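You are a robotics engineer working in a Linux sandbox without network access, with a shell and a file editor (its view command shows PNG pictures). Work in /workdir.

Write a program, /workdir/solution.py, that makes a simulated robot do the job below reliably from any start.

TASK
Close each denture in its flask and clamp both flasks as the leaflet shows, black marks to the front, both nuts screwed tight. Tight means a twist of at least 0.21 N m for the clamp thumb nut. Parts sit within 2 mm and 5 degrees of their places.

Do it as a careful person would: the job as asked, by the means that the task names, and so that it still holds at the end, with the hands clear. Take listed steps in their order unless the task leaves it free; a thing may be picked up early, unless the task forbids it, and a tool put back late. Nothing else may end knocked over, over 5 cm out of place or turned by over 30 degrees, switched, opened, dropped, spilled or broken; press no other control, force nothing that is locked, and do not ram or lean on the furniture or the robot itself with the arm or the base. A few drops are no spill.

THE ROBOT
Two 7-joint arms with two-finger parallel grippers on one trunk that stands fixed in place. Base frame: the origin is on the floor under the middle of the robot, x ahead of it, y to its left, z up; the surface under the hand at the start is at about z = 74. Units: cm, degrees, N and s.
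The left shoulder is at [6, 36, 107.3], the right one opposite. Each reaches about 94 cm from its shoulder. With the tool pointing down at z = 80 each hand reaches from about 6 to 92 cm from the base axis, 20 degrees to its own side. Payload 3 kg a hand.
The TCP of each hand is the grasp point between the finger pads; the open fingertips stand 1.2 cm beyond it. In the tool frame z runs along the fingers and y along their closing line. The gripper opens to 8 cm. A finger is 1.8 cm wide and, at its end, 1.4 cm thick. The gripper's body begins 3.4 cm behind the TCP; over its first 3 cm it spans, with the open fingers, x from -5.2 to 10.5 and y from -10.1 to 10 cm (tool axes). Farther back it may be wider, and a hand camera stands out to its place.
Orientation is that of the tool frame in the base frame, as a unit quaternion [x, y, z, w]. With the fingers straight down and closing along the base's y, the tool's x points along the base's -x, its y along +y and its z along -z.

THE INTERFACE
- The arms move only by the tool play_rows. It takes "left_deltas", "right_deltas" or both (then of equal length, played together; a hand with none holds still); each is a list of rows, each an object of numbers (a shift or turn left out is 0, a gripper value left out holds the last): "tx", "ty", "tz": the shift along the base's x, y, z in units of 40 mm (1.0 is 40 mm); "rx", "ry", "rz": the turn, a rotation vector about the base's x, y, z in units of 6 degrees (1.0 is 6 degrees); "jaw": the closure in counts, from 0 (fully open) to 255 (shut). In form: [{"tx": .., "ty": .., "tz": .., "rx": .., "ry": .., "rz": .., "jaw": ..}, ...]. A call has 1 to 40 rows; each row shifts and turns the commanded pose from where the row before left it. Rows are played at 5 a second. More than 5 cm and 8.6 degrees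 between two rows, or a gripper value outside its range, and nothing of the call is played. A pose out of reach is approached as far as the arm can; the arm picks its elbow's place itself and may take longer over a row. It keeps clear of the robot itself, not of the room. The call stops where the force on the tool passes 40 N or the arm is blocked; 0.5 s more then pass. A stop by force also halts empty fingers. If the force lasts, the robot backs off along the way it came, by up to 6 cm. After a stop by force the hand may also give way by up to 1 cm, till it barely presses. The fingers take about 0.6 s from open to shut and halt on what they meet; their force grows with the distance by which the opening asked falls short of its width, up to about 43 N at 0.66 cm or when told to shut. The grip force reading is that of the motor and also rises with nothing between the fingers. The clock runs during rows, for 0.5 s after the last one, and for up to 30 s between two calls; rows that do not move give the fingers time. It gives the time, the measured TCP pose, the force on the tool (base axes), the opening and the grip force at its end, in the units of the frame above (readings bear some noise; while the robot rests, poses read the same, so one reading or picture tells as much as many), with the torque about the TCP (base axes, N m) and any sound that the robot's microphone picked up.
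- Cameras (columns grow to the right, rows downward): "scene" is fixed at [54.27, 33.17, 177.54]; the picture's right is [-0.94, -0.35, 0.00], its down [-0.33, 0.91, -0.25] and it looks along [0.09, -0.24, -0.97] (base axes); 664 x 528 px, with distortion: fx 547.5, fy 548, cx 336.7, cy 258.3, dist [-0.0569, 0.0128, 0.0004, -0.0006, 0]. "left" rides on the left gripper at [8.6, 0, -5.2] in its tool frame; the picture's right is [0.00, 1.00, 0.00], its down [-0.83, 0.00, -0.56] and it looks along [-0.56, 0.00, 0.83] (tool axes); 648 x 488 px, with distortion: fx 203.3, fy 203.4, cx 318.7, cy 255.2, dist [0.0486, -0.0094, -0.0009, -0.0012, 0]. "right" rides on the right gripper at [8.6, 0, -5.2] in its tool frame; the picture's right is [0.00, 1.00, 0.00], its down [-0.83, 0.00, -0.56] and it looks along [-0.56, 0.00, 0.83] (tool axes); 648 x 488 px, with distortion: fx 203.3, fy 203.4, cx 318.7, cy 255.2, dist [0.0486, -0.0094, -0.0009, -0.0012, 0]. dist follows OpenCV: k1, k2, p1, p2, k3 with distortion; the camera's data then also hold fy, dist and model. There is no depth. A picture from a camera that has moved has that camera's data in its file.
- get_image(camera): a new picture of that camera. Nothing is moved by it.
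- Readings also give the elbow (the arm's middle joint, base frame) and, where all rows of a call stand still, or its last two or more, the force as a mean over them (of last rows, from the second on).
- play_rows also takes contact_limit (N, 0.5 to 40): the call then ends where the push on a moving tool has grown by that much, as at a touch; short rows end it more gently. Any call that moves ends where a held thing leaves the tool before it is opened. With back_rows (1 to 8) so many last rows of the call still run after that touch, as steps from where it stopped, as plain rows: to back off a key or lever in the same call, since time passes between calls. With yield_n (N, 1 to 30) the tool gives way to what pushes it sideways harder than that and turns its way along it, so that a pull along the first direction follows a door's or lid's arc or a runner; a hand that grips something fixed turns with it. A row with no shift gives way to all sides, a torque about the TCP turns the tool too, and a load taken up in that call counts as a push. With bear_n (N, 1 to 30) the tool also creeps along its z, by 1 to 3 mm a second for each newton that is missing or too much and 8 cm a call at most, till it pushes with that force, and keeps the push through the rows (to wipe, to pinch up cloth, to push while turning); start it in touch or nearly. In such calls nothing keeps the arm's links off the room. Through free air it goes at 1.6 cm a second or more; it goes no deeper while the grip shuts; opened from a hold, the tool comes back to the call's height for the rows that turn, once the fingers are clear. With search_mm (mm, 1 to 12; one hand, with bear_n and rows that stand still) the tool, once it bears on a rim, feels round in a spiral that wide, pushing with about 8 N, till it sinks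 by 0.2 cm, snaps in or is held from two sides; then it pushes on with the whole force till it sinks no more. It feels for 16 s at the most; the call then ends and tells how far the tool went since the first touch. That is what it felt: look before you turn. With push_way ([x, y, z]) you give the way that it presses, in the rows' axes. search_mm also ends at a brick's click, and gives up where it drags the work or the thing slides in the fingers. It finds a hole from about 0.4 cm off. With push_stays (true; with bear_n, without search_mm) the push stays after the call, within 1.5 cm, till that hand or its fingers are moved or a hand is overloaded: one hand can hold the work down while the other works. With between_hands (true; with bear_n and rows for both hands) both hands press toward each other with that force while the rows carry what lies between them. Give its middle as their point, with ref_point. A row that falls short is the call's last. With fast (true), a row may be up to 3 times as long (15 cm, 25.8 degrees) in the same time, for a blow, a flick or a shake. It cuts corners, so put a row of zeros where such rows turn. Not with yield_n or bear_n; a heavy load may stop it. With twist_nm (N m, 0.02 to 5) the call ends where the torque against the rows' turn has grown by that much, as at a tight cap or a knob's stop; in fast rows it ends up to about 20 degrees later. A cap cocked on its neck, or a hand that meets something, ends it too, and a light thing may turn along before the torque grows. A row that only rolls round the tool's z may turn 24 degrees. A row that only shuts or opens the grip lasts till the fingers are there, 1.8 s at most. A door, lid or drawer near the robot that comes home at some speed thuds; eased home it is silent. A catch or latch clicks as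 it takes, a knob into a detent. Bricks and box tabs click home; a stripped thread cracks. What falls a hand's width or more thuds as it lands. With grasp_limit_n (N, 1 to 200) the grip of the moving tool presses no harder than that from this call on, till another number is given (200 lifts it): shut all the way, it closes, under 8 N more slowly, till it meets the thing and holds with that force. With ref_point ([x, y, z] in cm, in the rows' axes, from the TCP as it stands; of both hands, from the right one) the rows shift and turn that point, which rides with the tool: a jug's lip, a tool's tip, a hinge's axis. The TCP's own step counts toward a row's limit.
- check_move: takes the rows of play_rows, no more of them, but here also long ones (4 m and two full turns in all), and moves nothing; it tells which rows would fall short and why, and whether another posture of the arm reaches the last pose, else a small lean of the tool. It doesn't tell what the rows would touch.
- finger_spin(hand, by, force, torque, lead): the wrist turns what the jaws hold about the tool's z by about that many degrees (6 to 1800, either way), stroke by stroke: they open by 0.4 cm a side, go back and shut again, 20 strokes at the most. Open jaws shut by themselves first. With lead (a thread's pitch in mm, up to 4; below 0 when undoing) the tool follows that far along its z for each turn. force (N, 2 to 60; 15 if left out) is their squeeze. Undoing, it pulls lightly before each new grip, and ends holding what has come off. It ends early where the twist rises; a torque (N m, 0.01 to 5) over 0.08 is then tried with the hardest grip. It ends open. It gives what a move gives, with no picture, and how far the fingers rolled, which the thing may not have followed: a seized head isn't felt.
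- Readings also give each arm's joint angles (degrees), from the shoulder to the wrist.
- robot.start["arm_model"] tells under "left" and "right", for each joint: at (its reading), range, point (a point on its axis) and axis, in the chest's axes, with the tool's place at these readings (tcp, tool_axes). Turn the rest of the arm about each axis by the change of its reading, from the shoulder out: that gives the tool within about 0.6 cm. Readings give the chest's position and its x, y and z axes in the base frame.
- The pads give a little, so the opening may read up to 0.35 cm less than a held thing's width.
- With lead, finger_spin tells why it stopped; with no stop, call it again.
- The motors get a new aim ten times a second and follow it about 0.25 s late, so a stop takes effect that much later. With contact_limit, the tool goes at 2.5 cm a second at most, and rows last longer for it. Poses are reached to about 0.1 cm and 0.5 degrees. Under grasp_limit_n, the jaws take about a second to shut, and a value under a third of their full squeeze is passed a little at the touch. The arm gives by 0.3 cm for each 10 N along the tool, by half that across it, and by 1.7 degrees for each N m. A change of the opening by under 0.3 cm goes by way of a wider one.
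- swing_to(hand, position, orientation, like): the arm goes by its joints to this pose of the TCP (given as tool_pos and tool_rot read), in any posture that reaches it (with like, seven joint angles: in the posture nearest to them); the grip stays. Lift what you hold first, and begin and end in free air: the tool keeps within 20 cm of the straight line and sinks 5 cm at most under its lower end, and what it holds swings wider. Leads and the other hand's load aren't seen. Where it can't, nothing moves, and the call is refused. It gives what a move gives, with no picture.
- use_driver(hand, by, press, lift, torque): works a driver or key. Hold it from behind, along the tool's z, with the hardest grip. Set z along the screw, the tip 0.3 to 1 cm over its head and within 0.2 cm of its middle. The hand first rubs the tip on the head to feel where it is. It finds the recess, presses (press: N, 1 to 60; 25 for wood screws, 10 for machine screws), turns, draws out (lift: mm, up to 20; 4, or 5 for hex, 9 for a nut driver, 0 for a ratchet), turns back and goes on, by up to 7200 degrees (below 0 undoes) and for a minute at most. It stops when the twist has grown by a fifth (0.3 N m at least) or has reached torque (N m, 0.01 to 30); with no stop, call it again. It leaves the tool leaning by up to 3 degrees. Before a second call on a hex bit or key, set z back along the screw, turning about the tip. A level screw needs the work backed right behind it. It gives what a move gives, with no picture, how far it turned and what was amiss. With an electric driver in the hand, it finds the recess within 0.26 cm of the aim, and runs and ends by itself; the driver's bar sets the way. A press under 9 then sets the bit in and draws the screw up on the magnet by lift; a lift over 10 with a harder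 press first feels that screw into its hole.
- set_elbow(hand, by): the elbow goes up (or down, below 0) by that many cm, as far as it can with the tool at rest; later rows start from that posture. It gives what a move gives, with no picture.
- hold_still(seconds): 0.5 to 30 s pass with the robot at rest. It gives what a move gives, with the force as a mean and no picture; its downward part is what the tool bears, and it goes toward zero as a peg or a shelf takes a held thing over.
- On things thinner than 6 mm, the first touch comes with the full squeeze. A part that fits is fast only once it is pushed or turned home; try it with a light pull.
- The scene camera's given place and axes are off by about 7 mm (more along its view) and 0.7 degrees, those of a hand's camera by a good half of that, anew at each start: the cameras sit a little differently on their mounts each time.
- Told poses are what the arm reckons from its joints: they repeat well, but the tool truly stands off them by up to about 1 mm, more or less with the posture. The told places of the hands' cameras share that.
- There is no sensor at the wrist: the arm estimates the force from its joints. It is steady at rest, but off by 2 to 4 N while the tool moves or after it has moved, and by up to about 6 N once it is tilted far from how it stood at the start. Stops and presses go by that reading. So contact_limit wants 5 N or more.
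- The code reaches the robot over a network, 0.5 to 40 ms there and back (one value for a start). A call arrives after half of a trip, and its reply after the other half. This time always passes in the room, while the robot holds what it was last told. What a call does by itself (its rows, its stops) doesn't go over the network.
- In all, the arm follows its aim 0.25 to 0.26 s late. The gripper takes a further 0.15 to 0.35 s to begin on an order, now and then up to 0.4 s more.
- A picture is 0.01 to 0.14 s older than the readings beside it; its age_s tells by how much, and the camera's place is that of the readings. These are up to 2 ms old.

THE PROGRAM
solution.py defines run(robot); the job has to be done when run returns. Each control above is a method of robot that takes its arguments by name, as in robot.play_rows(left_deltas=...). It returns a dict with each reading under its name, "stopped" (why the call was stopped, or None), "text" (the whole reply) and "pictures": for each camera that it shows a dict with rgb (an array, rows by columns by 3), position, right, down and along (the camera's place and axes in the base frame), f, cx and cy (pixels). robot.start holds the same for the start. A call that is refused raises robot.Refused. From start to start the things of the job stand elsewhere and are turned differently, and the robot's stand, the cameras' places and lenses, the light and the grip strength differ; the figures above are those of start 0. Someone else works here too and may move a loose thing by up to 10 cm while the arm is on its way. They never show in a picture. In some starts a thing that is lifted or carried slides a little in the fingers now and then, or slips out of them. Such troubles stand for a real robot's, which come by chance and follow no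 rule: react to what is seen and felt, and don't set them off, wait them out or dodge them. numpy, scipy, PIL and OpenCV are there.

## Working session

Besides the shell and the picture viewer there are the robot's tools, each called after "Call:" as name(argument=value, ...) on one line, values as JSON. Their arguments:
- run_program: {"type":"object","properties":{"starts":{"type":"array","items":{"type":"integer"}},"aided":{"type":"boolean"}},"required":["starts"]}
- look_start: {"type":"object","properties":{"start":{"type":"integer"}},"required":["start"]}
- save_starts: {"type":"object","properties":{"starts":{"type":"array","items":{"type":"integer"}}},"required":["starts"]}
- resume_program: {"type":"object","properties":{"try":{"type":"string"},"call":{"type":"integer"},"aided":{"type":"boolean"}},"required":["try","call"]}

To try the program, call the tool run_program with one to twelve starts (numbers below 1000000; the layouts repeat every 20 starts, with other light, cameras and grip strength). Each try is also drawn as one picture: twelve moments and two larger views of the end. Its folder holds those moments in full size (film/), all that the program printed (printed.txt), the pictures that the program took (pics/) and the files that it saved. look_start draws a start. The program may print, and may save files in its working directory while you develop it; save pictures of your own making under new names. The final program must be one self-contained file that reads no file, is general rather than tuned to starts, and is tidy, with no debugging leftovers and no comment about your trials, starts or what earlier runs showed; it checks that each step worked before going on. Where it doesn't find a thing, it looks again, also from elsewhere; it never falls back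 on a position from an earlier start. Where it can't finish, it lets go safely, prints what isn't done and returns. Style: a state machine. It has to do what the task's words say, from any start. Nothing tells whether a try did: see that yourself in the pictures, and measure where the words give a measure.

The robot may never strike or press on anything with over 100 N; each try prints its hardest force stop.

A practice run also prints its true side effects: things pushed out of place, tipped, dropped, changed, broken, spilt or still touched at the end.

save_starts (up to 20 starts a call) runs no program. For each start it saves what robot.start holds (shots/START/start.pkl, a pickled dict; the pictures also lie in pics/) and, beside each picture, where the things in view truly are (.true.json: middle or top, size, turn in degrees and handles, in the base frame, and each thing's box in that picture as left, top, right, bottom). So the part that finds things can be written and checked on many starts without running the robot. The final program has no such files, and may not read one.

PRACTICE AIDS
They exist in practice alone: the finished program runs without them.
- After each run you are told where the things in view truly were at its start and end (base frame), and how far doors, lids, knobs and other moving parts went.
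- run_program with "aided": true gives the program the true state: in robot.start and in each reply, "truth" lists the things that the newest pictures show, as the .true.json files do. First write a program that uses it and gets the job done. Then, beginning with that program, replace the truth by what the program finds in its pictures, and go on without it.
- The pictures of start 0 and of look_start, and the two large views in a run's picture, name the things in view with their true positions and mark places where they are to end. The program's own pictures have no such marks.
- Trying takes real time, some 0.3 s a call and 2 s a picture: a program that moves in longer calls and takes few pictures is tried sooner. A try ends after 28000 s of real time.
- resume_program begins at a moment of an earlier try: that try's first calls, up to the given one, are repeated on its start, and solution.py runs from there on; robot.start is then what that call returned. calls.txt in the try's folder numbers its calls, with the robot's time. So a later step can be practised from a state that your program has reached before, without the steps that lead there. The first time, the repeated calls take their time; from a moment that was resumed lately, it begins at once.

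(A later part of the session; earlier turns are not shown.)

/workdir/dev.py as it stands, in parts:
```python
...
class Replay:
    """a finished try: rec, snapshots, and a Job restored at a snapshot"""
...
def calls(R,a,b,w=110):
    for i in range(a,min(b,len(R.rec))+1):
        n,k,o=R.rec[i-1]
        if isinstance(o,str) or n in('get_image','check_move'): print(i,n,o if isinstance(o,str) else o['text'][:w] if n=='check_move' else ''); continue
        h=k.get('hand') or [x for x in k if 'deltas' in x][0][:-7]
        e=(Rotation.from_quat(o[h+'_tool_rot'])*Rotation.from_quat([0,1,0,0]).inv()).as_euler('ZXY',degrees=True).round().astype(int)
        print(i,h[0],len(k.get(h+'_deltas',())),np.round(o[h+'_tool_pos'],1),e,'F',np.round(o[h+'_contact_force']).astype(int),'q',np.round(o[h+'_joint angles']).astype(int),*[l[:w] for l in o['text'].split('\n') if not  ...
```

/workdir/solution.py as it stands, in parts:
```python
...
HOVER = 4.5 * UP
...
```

```bash
cd /workdir; cat /tmp/bash_jobs.1000/62e5c0ef19a7/stdout; grep -c "HOVER" runs/044_start51/solution.py; grep "CHOOSE\|FORCED\|slide\|SETB" runs/044_start51/log.txt | sed 's/  */ /g' | cut -c1-170; cat tmp/t7b.out; cat > tmp/a.py <<'E'
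from dev import *
R=Replay('044_start51'); calls(R,5,9,40)
for n,s,_ in R.snaps:
    if s=='slide_base':
        for m in range(n,n+16):
            k=R.rec[m][1]
            if k.get('contact_limit',0)>30: calls(R,m+1,m+1,40)
E
./py tmp/a.py
```

```text
black nut (-3.5,-9.7)g8 (-3.5,-10.7)g5 (-1.2,-9.7)NONE (-1.2,-10.7)g6 (1.2,-9.7)NONE (1.2,-10.7)g6 (3.5,-9.7)g9 (3.5,-10.7)g5 (-6.5,0.0)g7 (-7.5,0.0)g5 (-6.5,-3.5)g5 (-7.5,-3.5)g3 (-6.5,-6.2)g5 (-7.5,-6.2)g3 (6.8,-2.0)S204 (6.8,-6.2)S198 t690
0
 2 CHOOSE black nut [72.8 -7.2 75.6] c25 right yrp[ 82. 0. -23.] [-0. 0. 1.7] o4.7 [] f0.0 -> approach
 21 FORCED clamp base [74. 3.3 75.6] c201 right PULL[-0.1 10.4] yrp[ 90. 0. -23.] [ 9.7 -4.7 1.8] o8.0 [] f9.0
 21 slide_base cpu4
 39 CHOOSE black nut [ 72.7 -12.3 75.6] c3 right yrp[70. 0. -0.] [ 0. -0. 1.4] o4.7 [] direct f0.0 -> approach
 62 CHOOSE black nut [ 83.2 -10.9 75.6] c26 right yrp[ 71. 0. -23.] [0. 0. 1.7] o4.7 [] f0.0 -> approach
 82 CHOOSE black nut [ 69.5 -10.9 75.6] c5 left yrp[-70. 0. 0.] [-0. 0. 1.4] o4.7 [] direct f0.0 -> approach
 107 CHOOSE black nut [74. 9.7 91.5] c5 left yrp[-70. -0. 0.] [ 20.6 -4.6 -14.5] o4.7 [] direct f0.0 -> tighten
20 t52 PULL75 ..ring22 .cover32 .........nut21 .
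21 t38 nut4 PULL72 .......cover38 ..spring36 .spring23 ..nut22 .
22 t86 SLIDE+15 spring8 denture10 SLIDE-15 ...cover25 ..........
23 t327 cover0 SLIDE-12 bar24 denture0 SLIDE-9 spring9 SLIDE+21 bottom20 ...........nut23 .nut21 .
24 t97 cover0 SLIDE-12 cover9 SLIDE+12 ......ring20 .....nut27 .nut22 .
25 t38 ...cover20 .bottom26 ......spring35 .nut42 .nut22 .
26 t52 ring10 ....bottom20 .......nut36 .nut21 .
27 t96 bottom4 SLIDE-9 cover21 SLIDE+9 ...cover20 .....bar33 .spring23 ...nut21 .
28 t118 cover0 SLIDE-9 PULL63 cover4 nut31 SLIDE+9 ......ring23 ....spring20 ...
5 r 2 [72.8 -7.2 81. ] [ 82   0 -23] F [1 0 0] q [-16  60  44  90 -26  34 -53]
6 r 3 [72.8 -7.2 81. ] [ 82   0 -23] F [1 2 0] q [-16  60  44  91 -26  34 -53]
7 get_image 
8 r 1 [72.8 -7.1 78.9] [ 82   0 -23] F [2 1 0] q [-15  62  42  90 -27  32 -53]
9 r 1 [72.8 -7.1 78.8] [ 82   0 -23] F [0 1 0] q [-15  62  42  90 -27  32 -54]
33 r 35 [70.  -5.5 76.5] [ 86   0 -22] F [1 0 0] q [-12  62  40  92 -26  31 -56] stopped in row 10 (right hand): the forc
```

```bash
cd /workdir && cat tmp/t7b.out && ps aux | grep python | head && wc -l src/*.py && cat build && ls runs 2>/dev/null | tail -20; ls
```

```text
20 t52 PULL75 ..ring22 .cover32 .........nut21 .
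21 t38 nut4 PULL72 .......cover38 ..spring36 .spring23 ..nut22 .
22 t86 SLIDE+15 spring8 denture10 SLIDE-15 ...cover25 ..........
23 t327 cover0 SLIDE-12 bar24 denture0 SLIDE-9 spring9 SLIDE+21 bottom20 ...........nut23 .nut21 .
24 t97 cover0 SLIDE-12 cover9 SLIDE+12 ......ring20 .....nut27 .nut22 .
25 t38 ...cover20 .bottom26 ......spring35 .nut42 .nut22 .
26 t52 ring10 ....bottom20 .......nut36 .nut21 .
27 t96 bottom4 SLIDE-9 cover21 SLIDE+9 ...cover20 .....bar33 .spring23 ...nut21 .
28 t118 cover0 SLIDE-9 PULL63 cover4 nut31 SLIDE+9 ......ring23 ....spring20 ...
agent    10169  0.0  0.0   4320  2692 ?        S    01:44   0:00 grep python
   321 src/a_shapes.py
   247 src/b_vision.py
   350 src/c_scene.py
   478 src/d_plan.py
   144 src/e_arm.py
   395 src/f_job.py
    87 src/z_debug.py
  2022 total
#!/bin/bash
# build        -> with debug wrapper;  build final -> without;  extra python lines can be given in $EXTRA
cd /workdir
if [ "$1" = final ]; then cat src/[a-y]_*.py > solution.py; else cat src/[a-z]_*.py > solution.py; echo "$EXTRA" >> solution.py; fi
python3 -c "import ast;ast.parse(open('solution.py').read())" && wc -l solution.py
037_start14
038_start14
039_start14
040_start40
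040_start41
040_start42
040_start43
040_start45
040_start47
040_start54
040_start57
041_start13
042_start46
042_start49
042_start50
042_start51
042_start52
042_start55
043_start51
044_start51
build
dev.py
ev
lg
lib0.py
meas.py
pics
py
resume
runs
shots
solution.py
src
start0
tmp
```

```bash
cd /workdir && cat src/a_shapes.py src/b_vision.py
```

```text
"""Close two dentures in their flasks and clamp the flasks, as the leaflet shows.

Lengths are in cm, angles in degrees and poses are 4 x 4 matrices in the base frame.  A part's own
frame lies in the middle of its foot, with x along it, z up and its front (the black mark) toward -y.
"""
import contextlib
import itertools
from collections import Counter
from dataclasses import dataclass, field

import cv2
import numpy as np
from scipy.spatial.transform import Rotation

UP = np.array([0.0, 0.0, 1.0])
SIDE = {"left": 1, "right": -1}
TABLE_Z = 74.0
BOARD_Z = TABLE_Z + 0.8
POST_X, POST_R, POST_TOP = 6.2, 0.39, 16.5
PIN_X, PIN_R, PIN_HEIGHT = 3.8, 0.33, 0.6
THREAD_PITCH, THREAD_START = 0.125, 0.47
NUT_TORQUE = 0.3    # N m, safely over the 0.21 that counts as tight


# ---------------------------------------------------------------------------------------- geometry

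def pose(position=(0, 0, 0), turn=(0, 0, 0)):
    """A pose from a position and a rotation vector or matrix."""
    result = np.eye(4)
    result[:3, :3] = turn if np.ndim(turn) == 2 else Rotation.from_rotvec(turn, degrees=True).as_matrix()
    result[:3, 3] = position
    return result


def inverse(frame):
    return pose(-frame[:3, 3] @ frame[:3, :3], frame[:3, :3].T)


def carry(frame, points):
    """Points of a frame, given in its parent."""
    return np.asarray(points) @ frame[:3, :3].T + frame[:3, 3]


def within(frame, points):
    """Points of the parent, given in a frame."""
    return (np.asarray(points) - frame[:3, 3]) @ frame[:3, :3]


def shifted(frame, shift):
    return pose(frame[:3, 3] + shift, frame[:3, :3])


def raised(frame, z):
    return shifted(frame, (z - frame[2, 3]) * UP)


def offset(origin, frame):
    """Shift and rotation vector that lead from one pose to another, in the first one's axes."""
    turn = Rotation.from_matrix(origin[:3, :3].T @ frame[:3, :3]).as_rotvec(degrees=True)
    return np.r_[within(origin, frame[:3, 3]), turn]


def step_between(start, goal):
    """The same as two rows, in the base's axes."""
    return offset(start, goal).reshape(2, 3) @ start[:3, :3].T


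def close_to(one, other, distance, angle):
    return np.all(np.linalg.norm(step_between(one, other), axis=1) < (distance, angle))


def unit(vectors):
    return vectors / np.maximum(np.linalg.norm(vectors, axis=-1, keepdims=True), 1e-9)


def across(vectors, axes):
    """The directions of vectors, once their parts along some axes are taken out."""
    return unit(vectors - np.sum(vectors * axes, axis=-1, keepdims=True) * axes)


def heading(vector):
    return np.degrees(np.arctan2(vector[1], vector[0]))


def direction(angle):
    return np.array([np.cos(np.radians(angle)), np.sin(np.radians(angle)), 0.0])


def wrapped(angle, middle=0.0):
    return (angle - middle + 180) % 360 + middle - 180


def tilt(frame):
    return np.degrees(np.arccos(np.clip(frame[2, 2], -1, 1)))


def level(x, y, z, yaw):
    return pose((x, y, z), (0, 0, yaw))


def aligned(frame, other):
    """A pose, given a half turn about its z if that brings its x nearer to another's."""
    return frame @ level(0, 0, 0, 180 * (frame[:3, 0] @ other[:3, 0] < 0))


def corners(low, high):
    return np.array(list(itertools.product(*zip(low, high))), float)


# ------------------------------------------------------------------------------------------ shapes

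def chain(vertices, z, step=0.45):
    """Edge points along a line of vertices, as rows of position and tangent."""
    rows = []
    for a, b in zip(np.array(vertices[:-1], float), np.array(vertices[1:], float)):
        count = max(1, round(np.linalg.norm(b - a) / step))
        rows += [[*(a + (b - a) * (i + 0.5) / count), z, *unit(b - a), 0] for i in range(count)]
    return np.array(rows)


def rounded(half_x, half_y, radius, z, x=0.0, step=0.45):
    """Edge points of a rectangle with round corners, anticlockwise."""
    count = max(5, round(radius * 5))
    centres = np.array([(1, 1), (-1, 1), (-1, -1), (1, -1), (1, 1)]) * [half_x - radius, half_y - radius] + [x, 0]
    rows = []
    for quarter, (here, onward) in enumerate(zip(centres, centres[1:])):
        for angle in 90 * (quarter + (np.arange(count) + 0.5) / count):
            rows.append([*(here + radius * direction(angle)[:2]), z, *direction(angle + 90)])
        if np.any(here != onward):
            out = radius * direction(90 * quarter + 90)[:2]
            rows += list(chain([here + out, onward + out], z, step))
    return np.array(rows)


def circle(radius, z, x=0.0):
    return rounded(radius, radius, radius, z, x)


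def inset(loop, depth, z):
    """A loop moved inward and set at another height."""
    points = (loop[:, :3] - depth * np.cross(loop[:, 3:], UP)) * [1, 1, 0] + z * UP
    return np.hstack([points, loop[:, 3:]])


def transferred(frame, loop):
    return np.c_[carry(frame, loop[:, :3]), loop[:, 3:] @ frame[:3, :3].T]


def facing(loop, eye):
    """How squarely the wall under each point of a loop faces the eye (below 0: away)."""
    return np.sum(np.cross(loop[:, 3:], UP) * unit(eye - loop[:, :3]), axis=1)


def flanks(loop, eye, low, high):
    """The two upright lines along which a round wall turns out of sight."""
    face = facing(loop, eye)
    rows = []
    for i in np.flatnonzero(face * np.roll(face, 1) < 0):
        x, y = loop[i, :2] + (loop[i - 1, :2] - loop[i, :2]) * face[i] / (face[i] - face[i - 1])
        rows += [[x, y, z, 0, 0, 1] for z in np.arange(low + 0.4, high - 0.3, 0.4)]
    return np.reshape(rows, (-1, 6))


@dataclass(eq=False, repr=False)
class Shape:
    """An upright prism with lines on its top, and how it is handled."""
    outline: np.ndarray
    height: float
    lines: dict = field(default_factory=dict)
    symmetry: int = 180       # turn after which it looks alike; 0 if round
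    mark_z: float = 0.0       # height of the black mark, if it has one
    tip_z: float = 0.5        # height of the fingertips over its foot in a grasp
    squeeze: float = 200.0    # N
    bevel: float = 0.07
    grip_x: float = 0.4       # the grasp's shift toward the camera: lets a post pass midway between it and the hand
    sinks: float = PIN_HEIGHT   # how much higher it stands if it has missed its seat
    widest_z: float = None    # height at which its outline shows, if not at the top
    channels = np.eye(3)

    def __post_init__(self):
        self.upright = self
        self.half = np.abs(self.outline[:, :2]).max(axis=0)
        self.rim = inset(self.outline, 0, self.height - self.bevel)
        self.boxes = [(np.r_[-self.half, 0], np.r_[self.half, self.height])]
        loops = [inset(self.outline, 0, z) for z in (0.1, self.height)]
        loops += [inset(self.outline, depth, self.height)[::3] for depth in np.arange(1.2, self.half[1], 1.2)]
        self.balls = np.vstack(loops)[:, :4] * [1, 1, 1, 0]
        if self.mark_z:
            pins = [(x, 0, self.height + PIN_HEIGHT - PIN_R, PIN_R) for x in (-PIN_X, PIN_X)]
            self.balls = np.vstack([self.balls, pins])

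    def edges(self, eye):
        """The edges that show from a point of its own frame, by name."""
        near, far = (self.rim, self.outline) if eye[2] > 0 else (self.outline, self.rim)
        face = facing(far, eye)
        wall = face * self.height / np.linalg.norm(eye)
        distinct = wall > 0.01
        end_shows = not -1 < eye[2] < self.height + 1
        found = {"rim": near[distinct | (wall < 0.002) & end_shows], "foot": far[distinct]}
        if not self.symmetry:
            found["rim"] = near[wall < 0.002 if end_shows else distinct]
            found["flanks"] = flanks(self.outline, eye, 0, self.height)
        if end_shows:
            found.update({name: line if eye[2] > 0 else inset(line, 0, 0) for name, line in self.lines.items()})
        return found


class BaseShape(Shape):
    """The clamp's plate with its two posts."""

    def __post_init__(self):
        super().__post_init__()
        self.posts = [circle(POST_R, self.height, x) for x in (-POST_X, POST_X)]
        self.boxes += [(np.array([x - POST_R, -POST_R, 0]), np.array([x + POST_R, POST_R, POST_TOP]))
                       for x in (-POST_X, POST_X)]
        heights = np.arange(POST_TOP - 0.3, self.height, -0.5)
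        self.balls = np.vstack([self.balls, [(x, 0, z, POST_R) for x in (-POST_X, POST_X) for z in heights]])

    def edges(self, eye):
        posts = np.vstack([flanks(post, eye, self.height, POST_TOP) for post in self.posts])
        tips = inset(np.vstack(self.posts), 0, POST_TOP - 0.15)
        return {**super().edges(eye), "posts": posts[::2], "tips": tips}


class DentureShape(Shape):
    """A denture, known by the borders of its red gum."""
    channels = np.array([[2.0], [-2.0], [0.0]])

    def edges(self, eye):
        face = facing(self.outline, eye)
        toothed = self.outline[:, 1] < 0.8
        gum = [inset(self.outline, 0.33, 0.98)[toothed & (face > 0.2)],
               inset(self.outline, 0.83, 1.05)[toothed & (face < -0.3) & (self.outline[:, 1] > -1.3)]]
        return {"rim": self.outline[face > 0], "gum": np.vstack(gum), **self.lines}


class ToppledShape(Shape):
    """A shape that lies on its side or upside down."""

    def __init__(self, upright, righting, handle, *args, **options):
        super().__init__(*args, squeeze=upright.squeeze, **options)
        self.upright = upright
        self.righting = righting    # the upright shape's frame in this one
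        self.handle = handle        # where a second hand can grasp it from its proper top, if anywhere

    def edges(self, eye):
        if self.upright is DENTURE:
            return {"rim": self.rim}    # its teeth stand back from the outline
        if tilt(self.righting) > 135:
            return super().edges(eye)
        return {name: transferred(self.righting, line)
                for name, line in self.upright.edges(within(self.righting, eye)).items()}


def upside_down(shape, **lines):
    holes = np.vstack([circle(PIN_R, shape.height, x) for x in (-PIN_X, PIN_X)])[::3]
    return ToppledShape(shape, pose(shape.height * UP, (0, 180, 0)), (2.4, 0, shape.height - shape.tip_z - 1.2),
                        shape.outline, shape.height, {"holes": holes, **lines}, tip_z=0.6)


def on_its_side(shape, handle, **options):
    radius, length = shape.half[0], shape.height
    return ToppledShape(shape, pose((-length / 2, 0, radius), (0, 90, 0)), handle,
                        rounded(length / 2, radius, 0.1, 0, step=0.15), 2 * radius, widest_z=radius, **options)


def mirrored(half):
    return [(-x, y) for x, y in half[:0:-1]] + half


FLASK = rounded(4.5, 2.9, 1.33, 0)
CAVITY = mirrored([(0, -2.1), (1.73, -1.08), (2.755, 1.674), (1.6, 2.11), (0, 2.11)])
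ARCH = mirrored([(0, -1.97), (0.56, -1.89), (1.13, -1.61), (1.64, -0.99), (2.06, 0.02), (2.6, 1.62)])
PALATE = ARCH + [(1.5, 2.0), (-1.5, 2.0), ARCH[0]]
ARROW = [(0, -4.56), (0.87, -3.29), (-0.87, -3.29), (0, -4.56)]

BOARD = Shape(rounded(34.5, 15, 1.2, 0, step=1.5), 0.8)
PEG = Shape(circle(0.4, 0), 1.2, symmetry=0)
PEG_PLACES = ((-15, 11, BOARD.height), (-21, 11, BOARD.height))
BASE = BaseShape(rounded(7.95, 4.75, 1.2, 0), 1.6, {"arrow": chain(ARROW, 1.6)})
BOTTOM = Shape(FLASK, 2.0, {"inner": rounded(3.27, 2.53, 0.89, 2.0), "cavity": chain(CAVITY, 2.0)}, mark_z=1.2)
RING = Shape(FLASK, 2.2, {"inner": rounded(3.12, 2.46, 0.74, 2.15)}, mark_z=1.0, tip_z=0.6)
COVER = Shape(FLASK, 1.0, mark_z=0.45, tip_z=0.15)
DENTURE = DentureShape(chain(ARCH, 0.02, 0.25), 1.6, {"back": chain([(1.3, 2.0), (-1.3, 2.0)], 0.32, 0.25)},
                       symmetry=360, squeeze=20, grip_x=0.1, sinks=0.4, widest_z=0.3)
BAR = Shape(rounded(7.6, 2.4, 1.26, 0), 1.0,
            {"holes": np.vstack([circle(r, 0.97, side * x) for x, r in ((POST_X, 0.43), (PIN_X, 0.38))
                                 for side in (-1, 1)])}, tip_z=0.15)
SPRING = Shape(circle(0.84, 0.1), 2.2, {"bore": circle(0.52, 2.1)}, symmetry=0, tip_z=0.7, squeeze=20, bevel=0.13)
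NUT = Shape(circle(1.58, 0.1), 1.6, {"insert": circle(0.65, 1.6)}, symmetry=0, tip_z=0.2, squeeze=20, bevel=0.15,
            sinks=THREAD_START)
ON_POSTS = (BAR, SPRING, NUT)
CROSSWISE = [[0, 1, 0], [1, 0, 0], [0, 0, -1]]    # upside down, with length and width swapped
TOPPLED = [upside_down(BOTTOM), upside_down(RING, **RING.lines), upside_down(COVER),
           on_its_side(SPRING, (1.3, 0, 0.84), tip_z=0.15, grip_x=1.15), on_its_side(NUT, None, tip_z=0.8, grip_x=0),
           ToppledShape(NUT, pose(NUT.height * UP, CROSSWISE), (0, 0, 0.2), NUT.outline, NUT.height,
                        {"hole": circle(0.43, NUT.height)}, symmetry=0, tip_z=0.2),
           ToppledShape(DENTURE, pose((-1, 0, DENTURE.height), CROSSWISE), (-1, 0, 0), chain([(y - 1, x) for x, y in PALATE[::-1]], 0, 0.25),
                        DENTURE.height, symmetry=360, tip_z=0.3, grip_x=0)]


@dataclass(eq=False)
class Thing:
    name: str
    shape: Shape
    colour: str = ""
    pose: np.ndarray = None
    placed: bool = False
    front: float = 0.0        # evidence that the mark is on its -y side

    @property
    def kind(self):
        return self.shape.upright

    @property
    def toppled(self):
        return self.shape is not self.kind

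    @property
    def middle(self):
        return carry(self.pose, UP * self.shape.height / 2)


# ------------------------------------------------------------------------------------------ vision

FLAT = np.array([1.5, 1.5, 0.02, 0.2, 0.2, 15])       # how far a fit may stray, in the thing's axes
STANDING = np.array([1.5, 1.5, 0.15, 0.3, 0.3, 15])
LEANING = np.array([1.5, 1.5, 0.08, 1.5, 1.5, 15])
LOOSE = np.array([1.5, 1.5, 0.5, 12, 12, 15])
HELD = np.array([0.4, 0.15, 0.1, 1, 4, 1])
SLID = np.array([0.1, 0.15, 0.3, 1, 4, 1])
STACKED = np.array([0.3, 0.3, 0.05, 0.2, 0.2, 1])
THREADED = np.array([0.03, 0.03, 0.3, 0.1, 0.1, 1])
MOUNT = np.array([0.5, 0.5, 0.5, 0.5, 0.5, 0.5])
SHAPE_ERROR = 0.1
CELL = 0.2
WORK_LOW, WORK_HIGH = (46, -48), (100, 50)


@dataclass(eq=False)
class Camera:
    """A hand camera: how it sits off its told place, and the colour that it gives the grey board."""
    pose: np.ndarray = field(default_factory=pose)
    grey: np.ndarray = None


class View:
    """One picture of a hand camera."""

    def __init__(self, picture, camera, tool, opening):
        self.picture, self.camera = picture, camera
        self.told = pose(picture["position"], np.array([picture[key] for key in ("right", "down", "along")]).T)
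        self.image = cv2.GaussianBlur(picture["rgb"].astype(np.float32), (0, 0), 0.7)
        self.free = np.zeros(self.image.shape[:2], np.uint8)
        self.free[4:int(self.project(carry(tool, (2.4, 0, -2.9)))[1]), 4:-4] = 1
        for side in (-1, 1):
            for low, high in (((-1.2, -0.1, -1.4), (1.2, 1.9, 1.5)), ((-1.4, 0.3, -3.2), (1.4, 3.6, -0.8))):
                box = (corners(low, high) + [0, opening / 2, 0]) * [1, side, 1]
                cv2.fillConvexPoly(self.free, cv2.convexHull(self.project(carry(tool, box)).astype(np.int32)), 0)
        if camera.grey is None:
            pixels = self.project(grid((58, -22), (84, 22), BOARD_Z, 1.0))
            camera.grey = np.median(self.sample(pixels)[self.shows(pixels)], axis=0)
        self.image /= camera.grey

    @property
    def pose(self):
        return self.told @ self.camera.pose

    def pixels(self, points):
        """Pixels of points in the camera's frame; far outside the picture for those it can't see."""
        k1, k2, p1, p2, k3 = self.picture["dist"]
        depth = np.maximum(points[..., 2], 1e-3)
        x, y = np.clip(points[..., 0] / depth, -2, 2), np.clip(points[..., 1] / depth, -1.6, 1.6)
        r = x * x + y * y
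        gain = 1 + r * (k1 + r * (k2 + r * k3))
        u = x * gain + 2 * p1 * x * y + p2 * (r + 2 * x * x)
        v = y * gain + 2 * p2 * x * y + p1 * (r + 2 * y * y)
        return np.stack([u * self.picture["f"] + self.picture["cx"], v * self.picture["fy"] + self.picture["cy"]], -1)

    def project(self, points):
        return self.pixels(within(self.pose, points))

    def sample(self, pixels, image=None, mode=cv2.INTER_CUBIC):
        image = self.image if image is None else image
        table = pixels.astype(np.float32).reshape(len(pixels), -1, 2)
        return cv2.remap(image, table, None, mode).reshape(pixels.shape[:-1] + image.shape[2:])

    def shows(self, pixels):
        return self.sample(pixels, self.free, cv2.INTER_NEAREST) > 0

    def sees(self, points, others):
        """Which points are in the picture and hidden neither by the hand nor by other things."""
        seen = self.shows(self.project(points))
        for thing in others:
            start = within(thing.pose, points)
            way = unit(within(thing.pose, self.pose[:3, 3]) - start) + 1e-9
            for low, high in thing.shape.boxes:
                a, b = (low - [0.1, 0.1, 0] - start) / way, (high + [0.1, 0.1, 0] - start) / way
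                seen &= np.maximum(a, b).min(axis=1) < np.maximum(np.minimum(a, b).max(axis=1), 0.25)
        return seen


def grid(low, high, z, step):
    x, y = np.meshgrid(np.arange(low[0], high[0], step), np.arange(low[1], high[1], step))
    return np.stack([x, y, np.full_like(x, z)], axis=-1)


class Match:
    """The edges of a thing, each paired with the nearest clear edge of a picture."""

    def __init__(self, thing, view, scene, width):
        self.thing, self.view = thing, view
        named = thing.shape.edges(within(thing.pose, view.pose[:3, 3]))
        rows = np.vstack(list(named.values()))
        names = np.repeat(list(named), [len(line) for line in named.values()])
        seen = view.sees(carry(thing.pose, rows[:, :3]), [other for other in scene if other is not thing])
        self.points, self.names = rows[seen, :3], names[seen]
        self.usable = len(self.points) >= 8
        if not self.usable:
            return
        pixels = view.project(carry(thing.pose, self.points))
        along = unit(view.project(carry(thing.pose, self.points + 0.01 * rows[seen, 3:])) - pixels)
        self.normals = along[:, ::-1] * [1, -1]
        steps = np.arange(-width - 1.5, width + 1.51, 0.5)
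        line = pixels[:, None] + self.normals[:, None] * steps[:, None]
        colours = sum(view.sample(line + along[:, None] * k) for k in (-1, 0, 1)) / 3
        slope = np.linalg.norm((colours[:, 4:] - colours[:, :-4]) @ thing.shape.channels, axis=2)
        slope /= np.sqrt(colours.mean(axis=(1, 2)).clip(0.2))[:, None]
        peak = (slope[:, 1:-1] >= slope[:, :-2]) & (slope[:, 1:-1] > slope[:, 2:])
        merit = peak * np.minimum(slope[:, 1:-1], np.sqrt(0.3 * slope[:, 1:-1])) * np.exp(-(steps[3:-3] / width) ** 2)
        best, row = merit.argmax(axis=1), np.arange(len(merit))
        a, b, c = slope[row, best], slope[row, best + 1], slope[row, best + 2]
        self.misses = steps[best + 3] + np.clip(0.25 * (a - c) / np.minimum(a - 2 * b + c, -1e-6), -0.25, 0.25)
        self.targets = pixels + self.normals * self.misses[:, None]
        self.weights = np.clip((b - 0.06) / 0.14, 0, 1) * peak[row, best]
        blur = 1 + (SHAPE_ERROR * view.picture["f"] / np.linalg.norm(view.pose[:3, 3] - thing.middle)) ** 2
        self.trust = self.weights * np.where(self.names == "foot", 0.3, 1) / blur    # shadows blur a foot

    def linearised(self):
        """Misses in pixels, and how they change with the thing's pose and with the camera's."""
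        frame = inverse(self.view.pose) @ self.thing.pose
        points = carry(frame, self.points)
        misses = np.sum((self.view.pixels(points) - self.targets) * self.normals, axis=1)
        depth = points[:, 2:]
        slope = np.c_[self.normals, -np.sum(self.normals * points[:, :2] / depth, axis=1)]
        slope *= self.view.picture["f"] / depth
        own = slope @ frame[:3, :3]
        return (misses, np.c_[own, np.radians(np.cross(self.points, own))],
                -np.c_[slope, np.radians(np.cross(points, slope))])


def matches(thing, views, scene, width):
    return [match for match in (Match(thing, view, scene, width) for view in views) if match.usable]


def best_views(thing, views, count=6):
    """The views that show a thing largest."""
    def rank(view):
        share = view.shows(view.project(carry(thing.pose, thing.shape.rim[:, :3]))).mean()
        return share < 0.3, np.linalg.norm(view.pose[:3, 3] - thing.middle)
    return sorted(views, key=rank)[:count]


def fit(slack, views, scene=(), widths=(6, 4, 3, 2, 2), count=6):
    """Move things and cameras (the keys of slack) till the things' edges lie on those of the pictures."""
    slots = {item: slice(6 * i, 6 * i + 6) for i, item in enumerate(slack)}
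    starts = {item: pose() if isinstance(item, Camera) else item.pose for item in slack}
    chosen = {item: best_views(item, views, count) for item in slack if isinstance(item, Thing)}
    stiffness = np.concatenate(list(slack.values())) ** -2.0
    for width in widths:
        pairs = [match for thing in chosen for match in matches(thing, chosen[thing], scene, width)]
        for scale in (width / 2, max(width / 5, 0.5)):
            normal = np.diag(stiffness)
            pull = stiffness * np.concatenate([offset(starts[item], item.pose) for item in slack])
            for match in pairs:
                misses, by_thing, by_camera = match.linearised()
                rows = np.zeros((len(misses), len(pull)))
                rows[:, slots[match.thing]] = by_thing
                if match.view.camera in slots:
                    rows[:, slots[match.view.camera]] = by_camera
                weighted = rows.T * match.trust / (1 + (misses / scale) ** 2)
                normal += weighted @ rows
                pull += weighted @ misses
            step = -np.linalg.solve(normal, pull)
            for item, slot in slots.items():
                item.pose = item.pose @ pose(step[slot][:3], step[slot][3:])


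def support(thing, views, scene=(), count=6):
    """The share of a thing's visible edges that the pictures bear out, by name and in all."""
    pairs = matches(thing, best_views(thing, views, count), scene, 2.5)
    if not pairs:
        return {"all": 0.0}
    names = np.concatenate([match.names for match in pairs])
    good = np.concatenate([match.weights * np.exp(-(match.misses / 1.1) ** 4) for match in pairs])
    return {"all": good.mean(), **{name: good[names == name].mean() for name in set(names)}}


def best_fit(thing, guesses, views, scene, widths):
    """Fit a thing from each of some guesses (pose, slack, doubt) and keep the best; gives its support less its doubt."""
    tries = []
    for thing.pose, slack, doubt in guesses:
        fit({thing: slack}, views, scene, widths)
        tries.append((support(thing, views, scene)["all"] - doubt, thing.pose))
    score, thing.pose = max(tries, key=lambda item: item[0])
    return score


def likeness(colours, name):
    """How well colours (1 is the board's grey) go with a name, from 0 to 1."""
    red, green, blue = np.moveaxis(colours / (colours.mean(axis=-1, keepdims=True) + 0.1), -1, 0)
    value = {"blue": (blue - red) / 0.4 * (blue > 1.1 * green),
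             "yellow": (np.minimum(red, green) - blue) / 0.4,
             "red": (red - green - np.maximum(green - blue, 0)) / 0.4,
             "dark": (0.95 - colours.max(axis=-1)) / 0.3}
    return np.clip(value.get(name, np.ones_like(red)), 0, 1)


class Overhead:
    """Views laid together as if seen from straight above, sharp for what lies at a chosen height."""

    def __init__(self, views, low=WORK_LOW, high=WORK_HIGH):
        self.views, self.low, self.high, self.layers = views, np.array(low), np.array(high), {}

    def layer(self, z):
        """Edge directions (as complex numbers of twice their angle) and colours at a height."""
        z = round(z * 2.5) / 2.5
        if z not in self.layers:
            points = grid(self.low, self.high, z, CELL).astype(np.float32)
            edges, colours, total = 0, 0, 1e-9
            for view in self.views:
                pixels = view.project(points)
                weight = view.shows(pixels) * (20 / np.linalg.norm(points - view.pose[:3, 3], axis=2)) ** 4
                colour = view.sample(pixels, mode=cv2.INTER_LINEAR)
                slope = cv2.Sobel(colour, -1, 1, 0) + 1j * cv2.Sobel(colour, -1, 0, 1)
                square = np.sum(slope ** 2, axis=2)
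                edges = edges + weight * square / (np.abs(square) + 0.8)
                colours, total = colours + weight[..., None] * colour, total + weight
            self.layers[z] = edges / total, colours / total[..., None]
        return self.layers[z]

    def candidates(self, shape, colour, foot_z, count=12):
        """The level poses at which a shape's outline and colour show best, with their scores."""
        edges, colours = self.layer(foot_z + (shape.widest_z or shape.height))
        paint = likeness(colours, colour).astype(np.float32)
        loop = np.vstack([shape.outline, *shape.lines.values()]) if shape is DENTURE else shape.outline
        reach = int(np.linalg.norm(shape.half) / CELL) + 3
        yaws = np.arange(0, max(shape.symmetry, 1), min(10, 35 / shape.half[0]))
        best, best_yaw = np.zeros(paint.shape), np.zeros(paint.shape)
        for yaw in yaws:
            turn = level(0, 0, 0, yaw)
            cells = np.rint(carry(turn, loop[:, :3])[:, :2] / CELL).astype(np.int32) + reach
            kernel = np.zeros((2 * reach + 1,) * 2, complex)
            np.add.at(kernel, (cells[:, 1], cells[:, 0]), -(carry(turn, loop[:, 3:]) @ [1, 1j, 0]) ** 2 / len(loop))
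            score = sum(cv2.filter2D(part(edges).astype(np.float32), -1, cv2.GaussianBlur(part(kernel).copy(), (0, 0), 0.8))
                        for part in (np.real, np.imag))
            if colour:
                inside = cv2.fillConvexPoly(np.zeros(kernel.shape, np.float32), cv2.convexHull(cells), 1)
                score *= cv2.filter2D(paint, -1, inside / inside.sum())
            best_yaw[score > best] = yaw
            best = np.maximum(best, score)
        found = []
        while len(found) < count and best.max() > 0.05:
            row, column = np.unravel_index(best.argmax(), best.shape)
            x, y = self.low + CELL * np.array([column, row])
            found.append((best[row, column], level(x, y, foot_z, best_yaw[row, column])))
            cv2.circle(best, (int(column), int(row)), int(1.5 * shape.half[1] / CELL), 0, -1)
        return found
```

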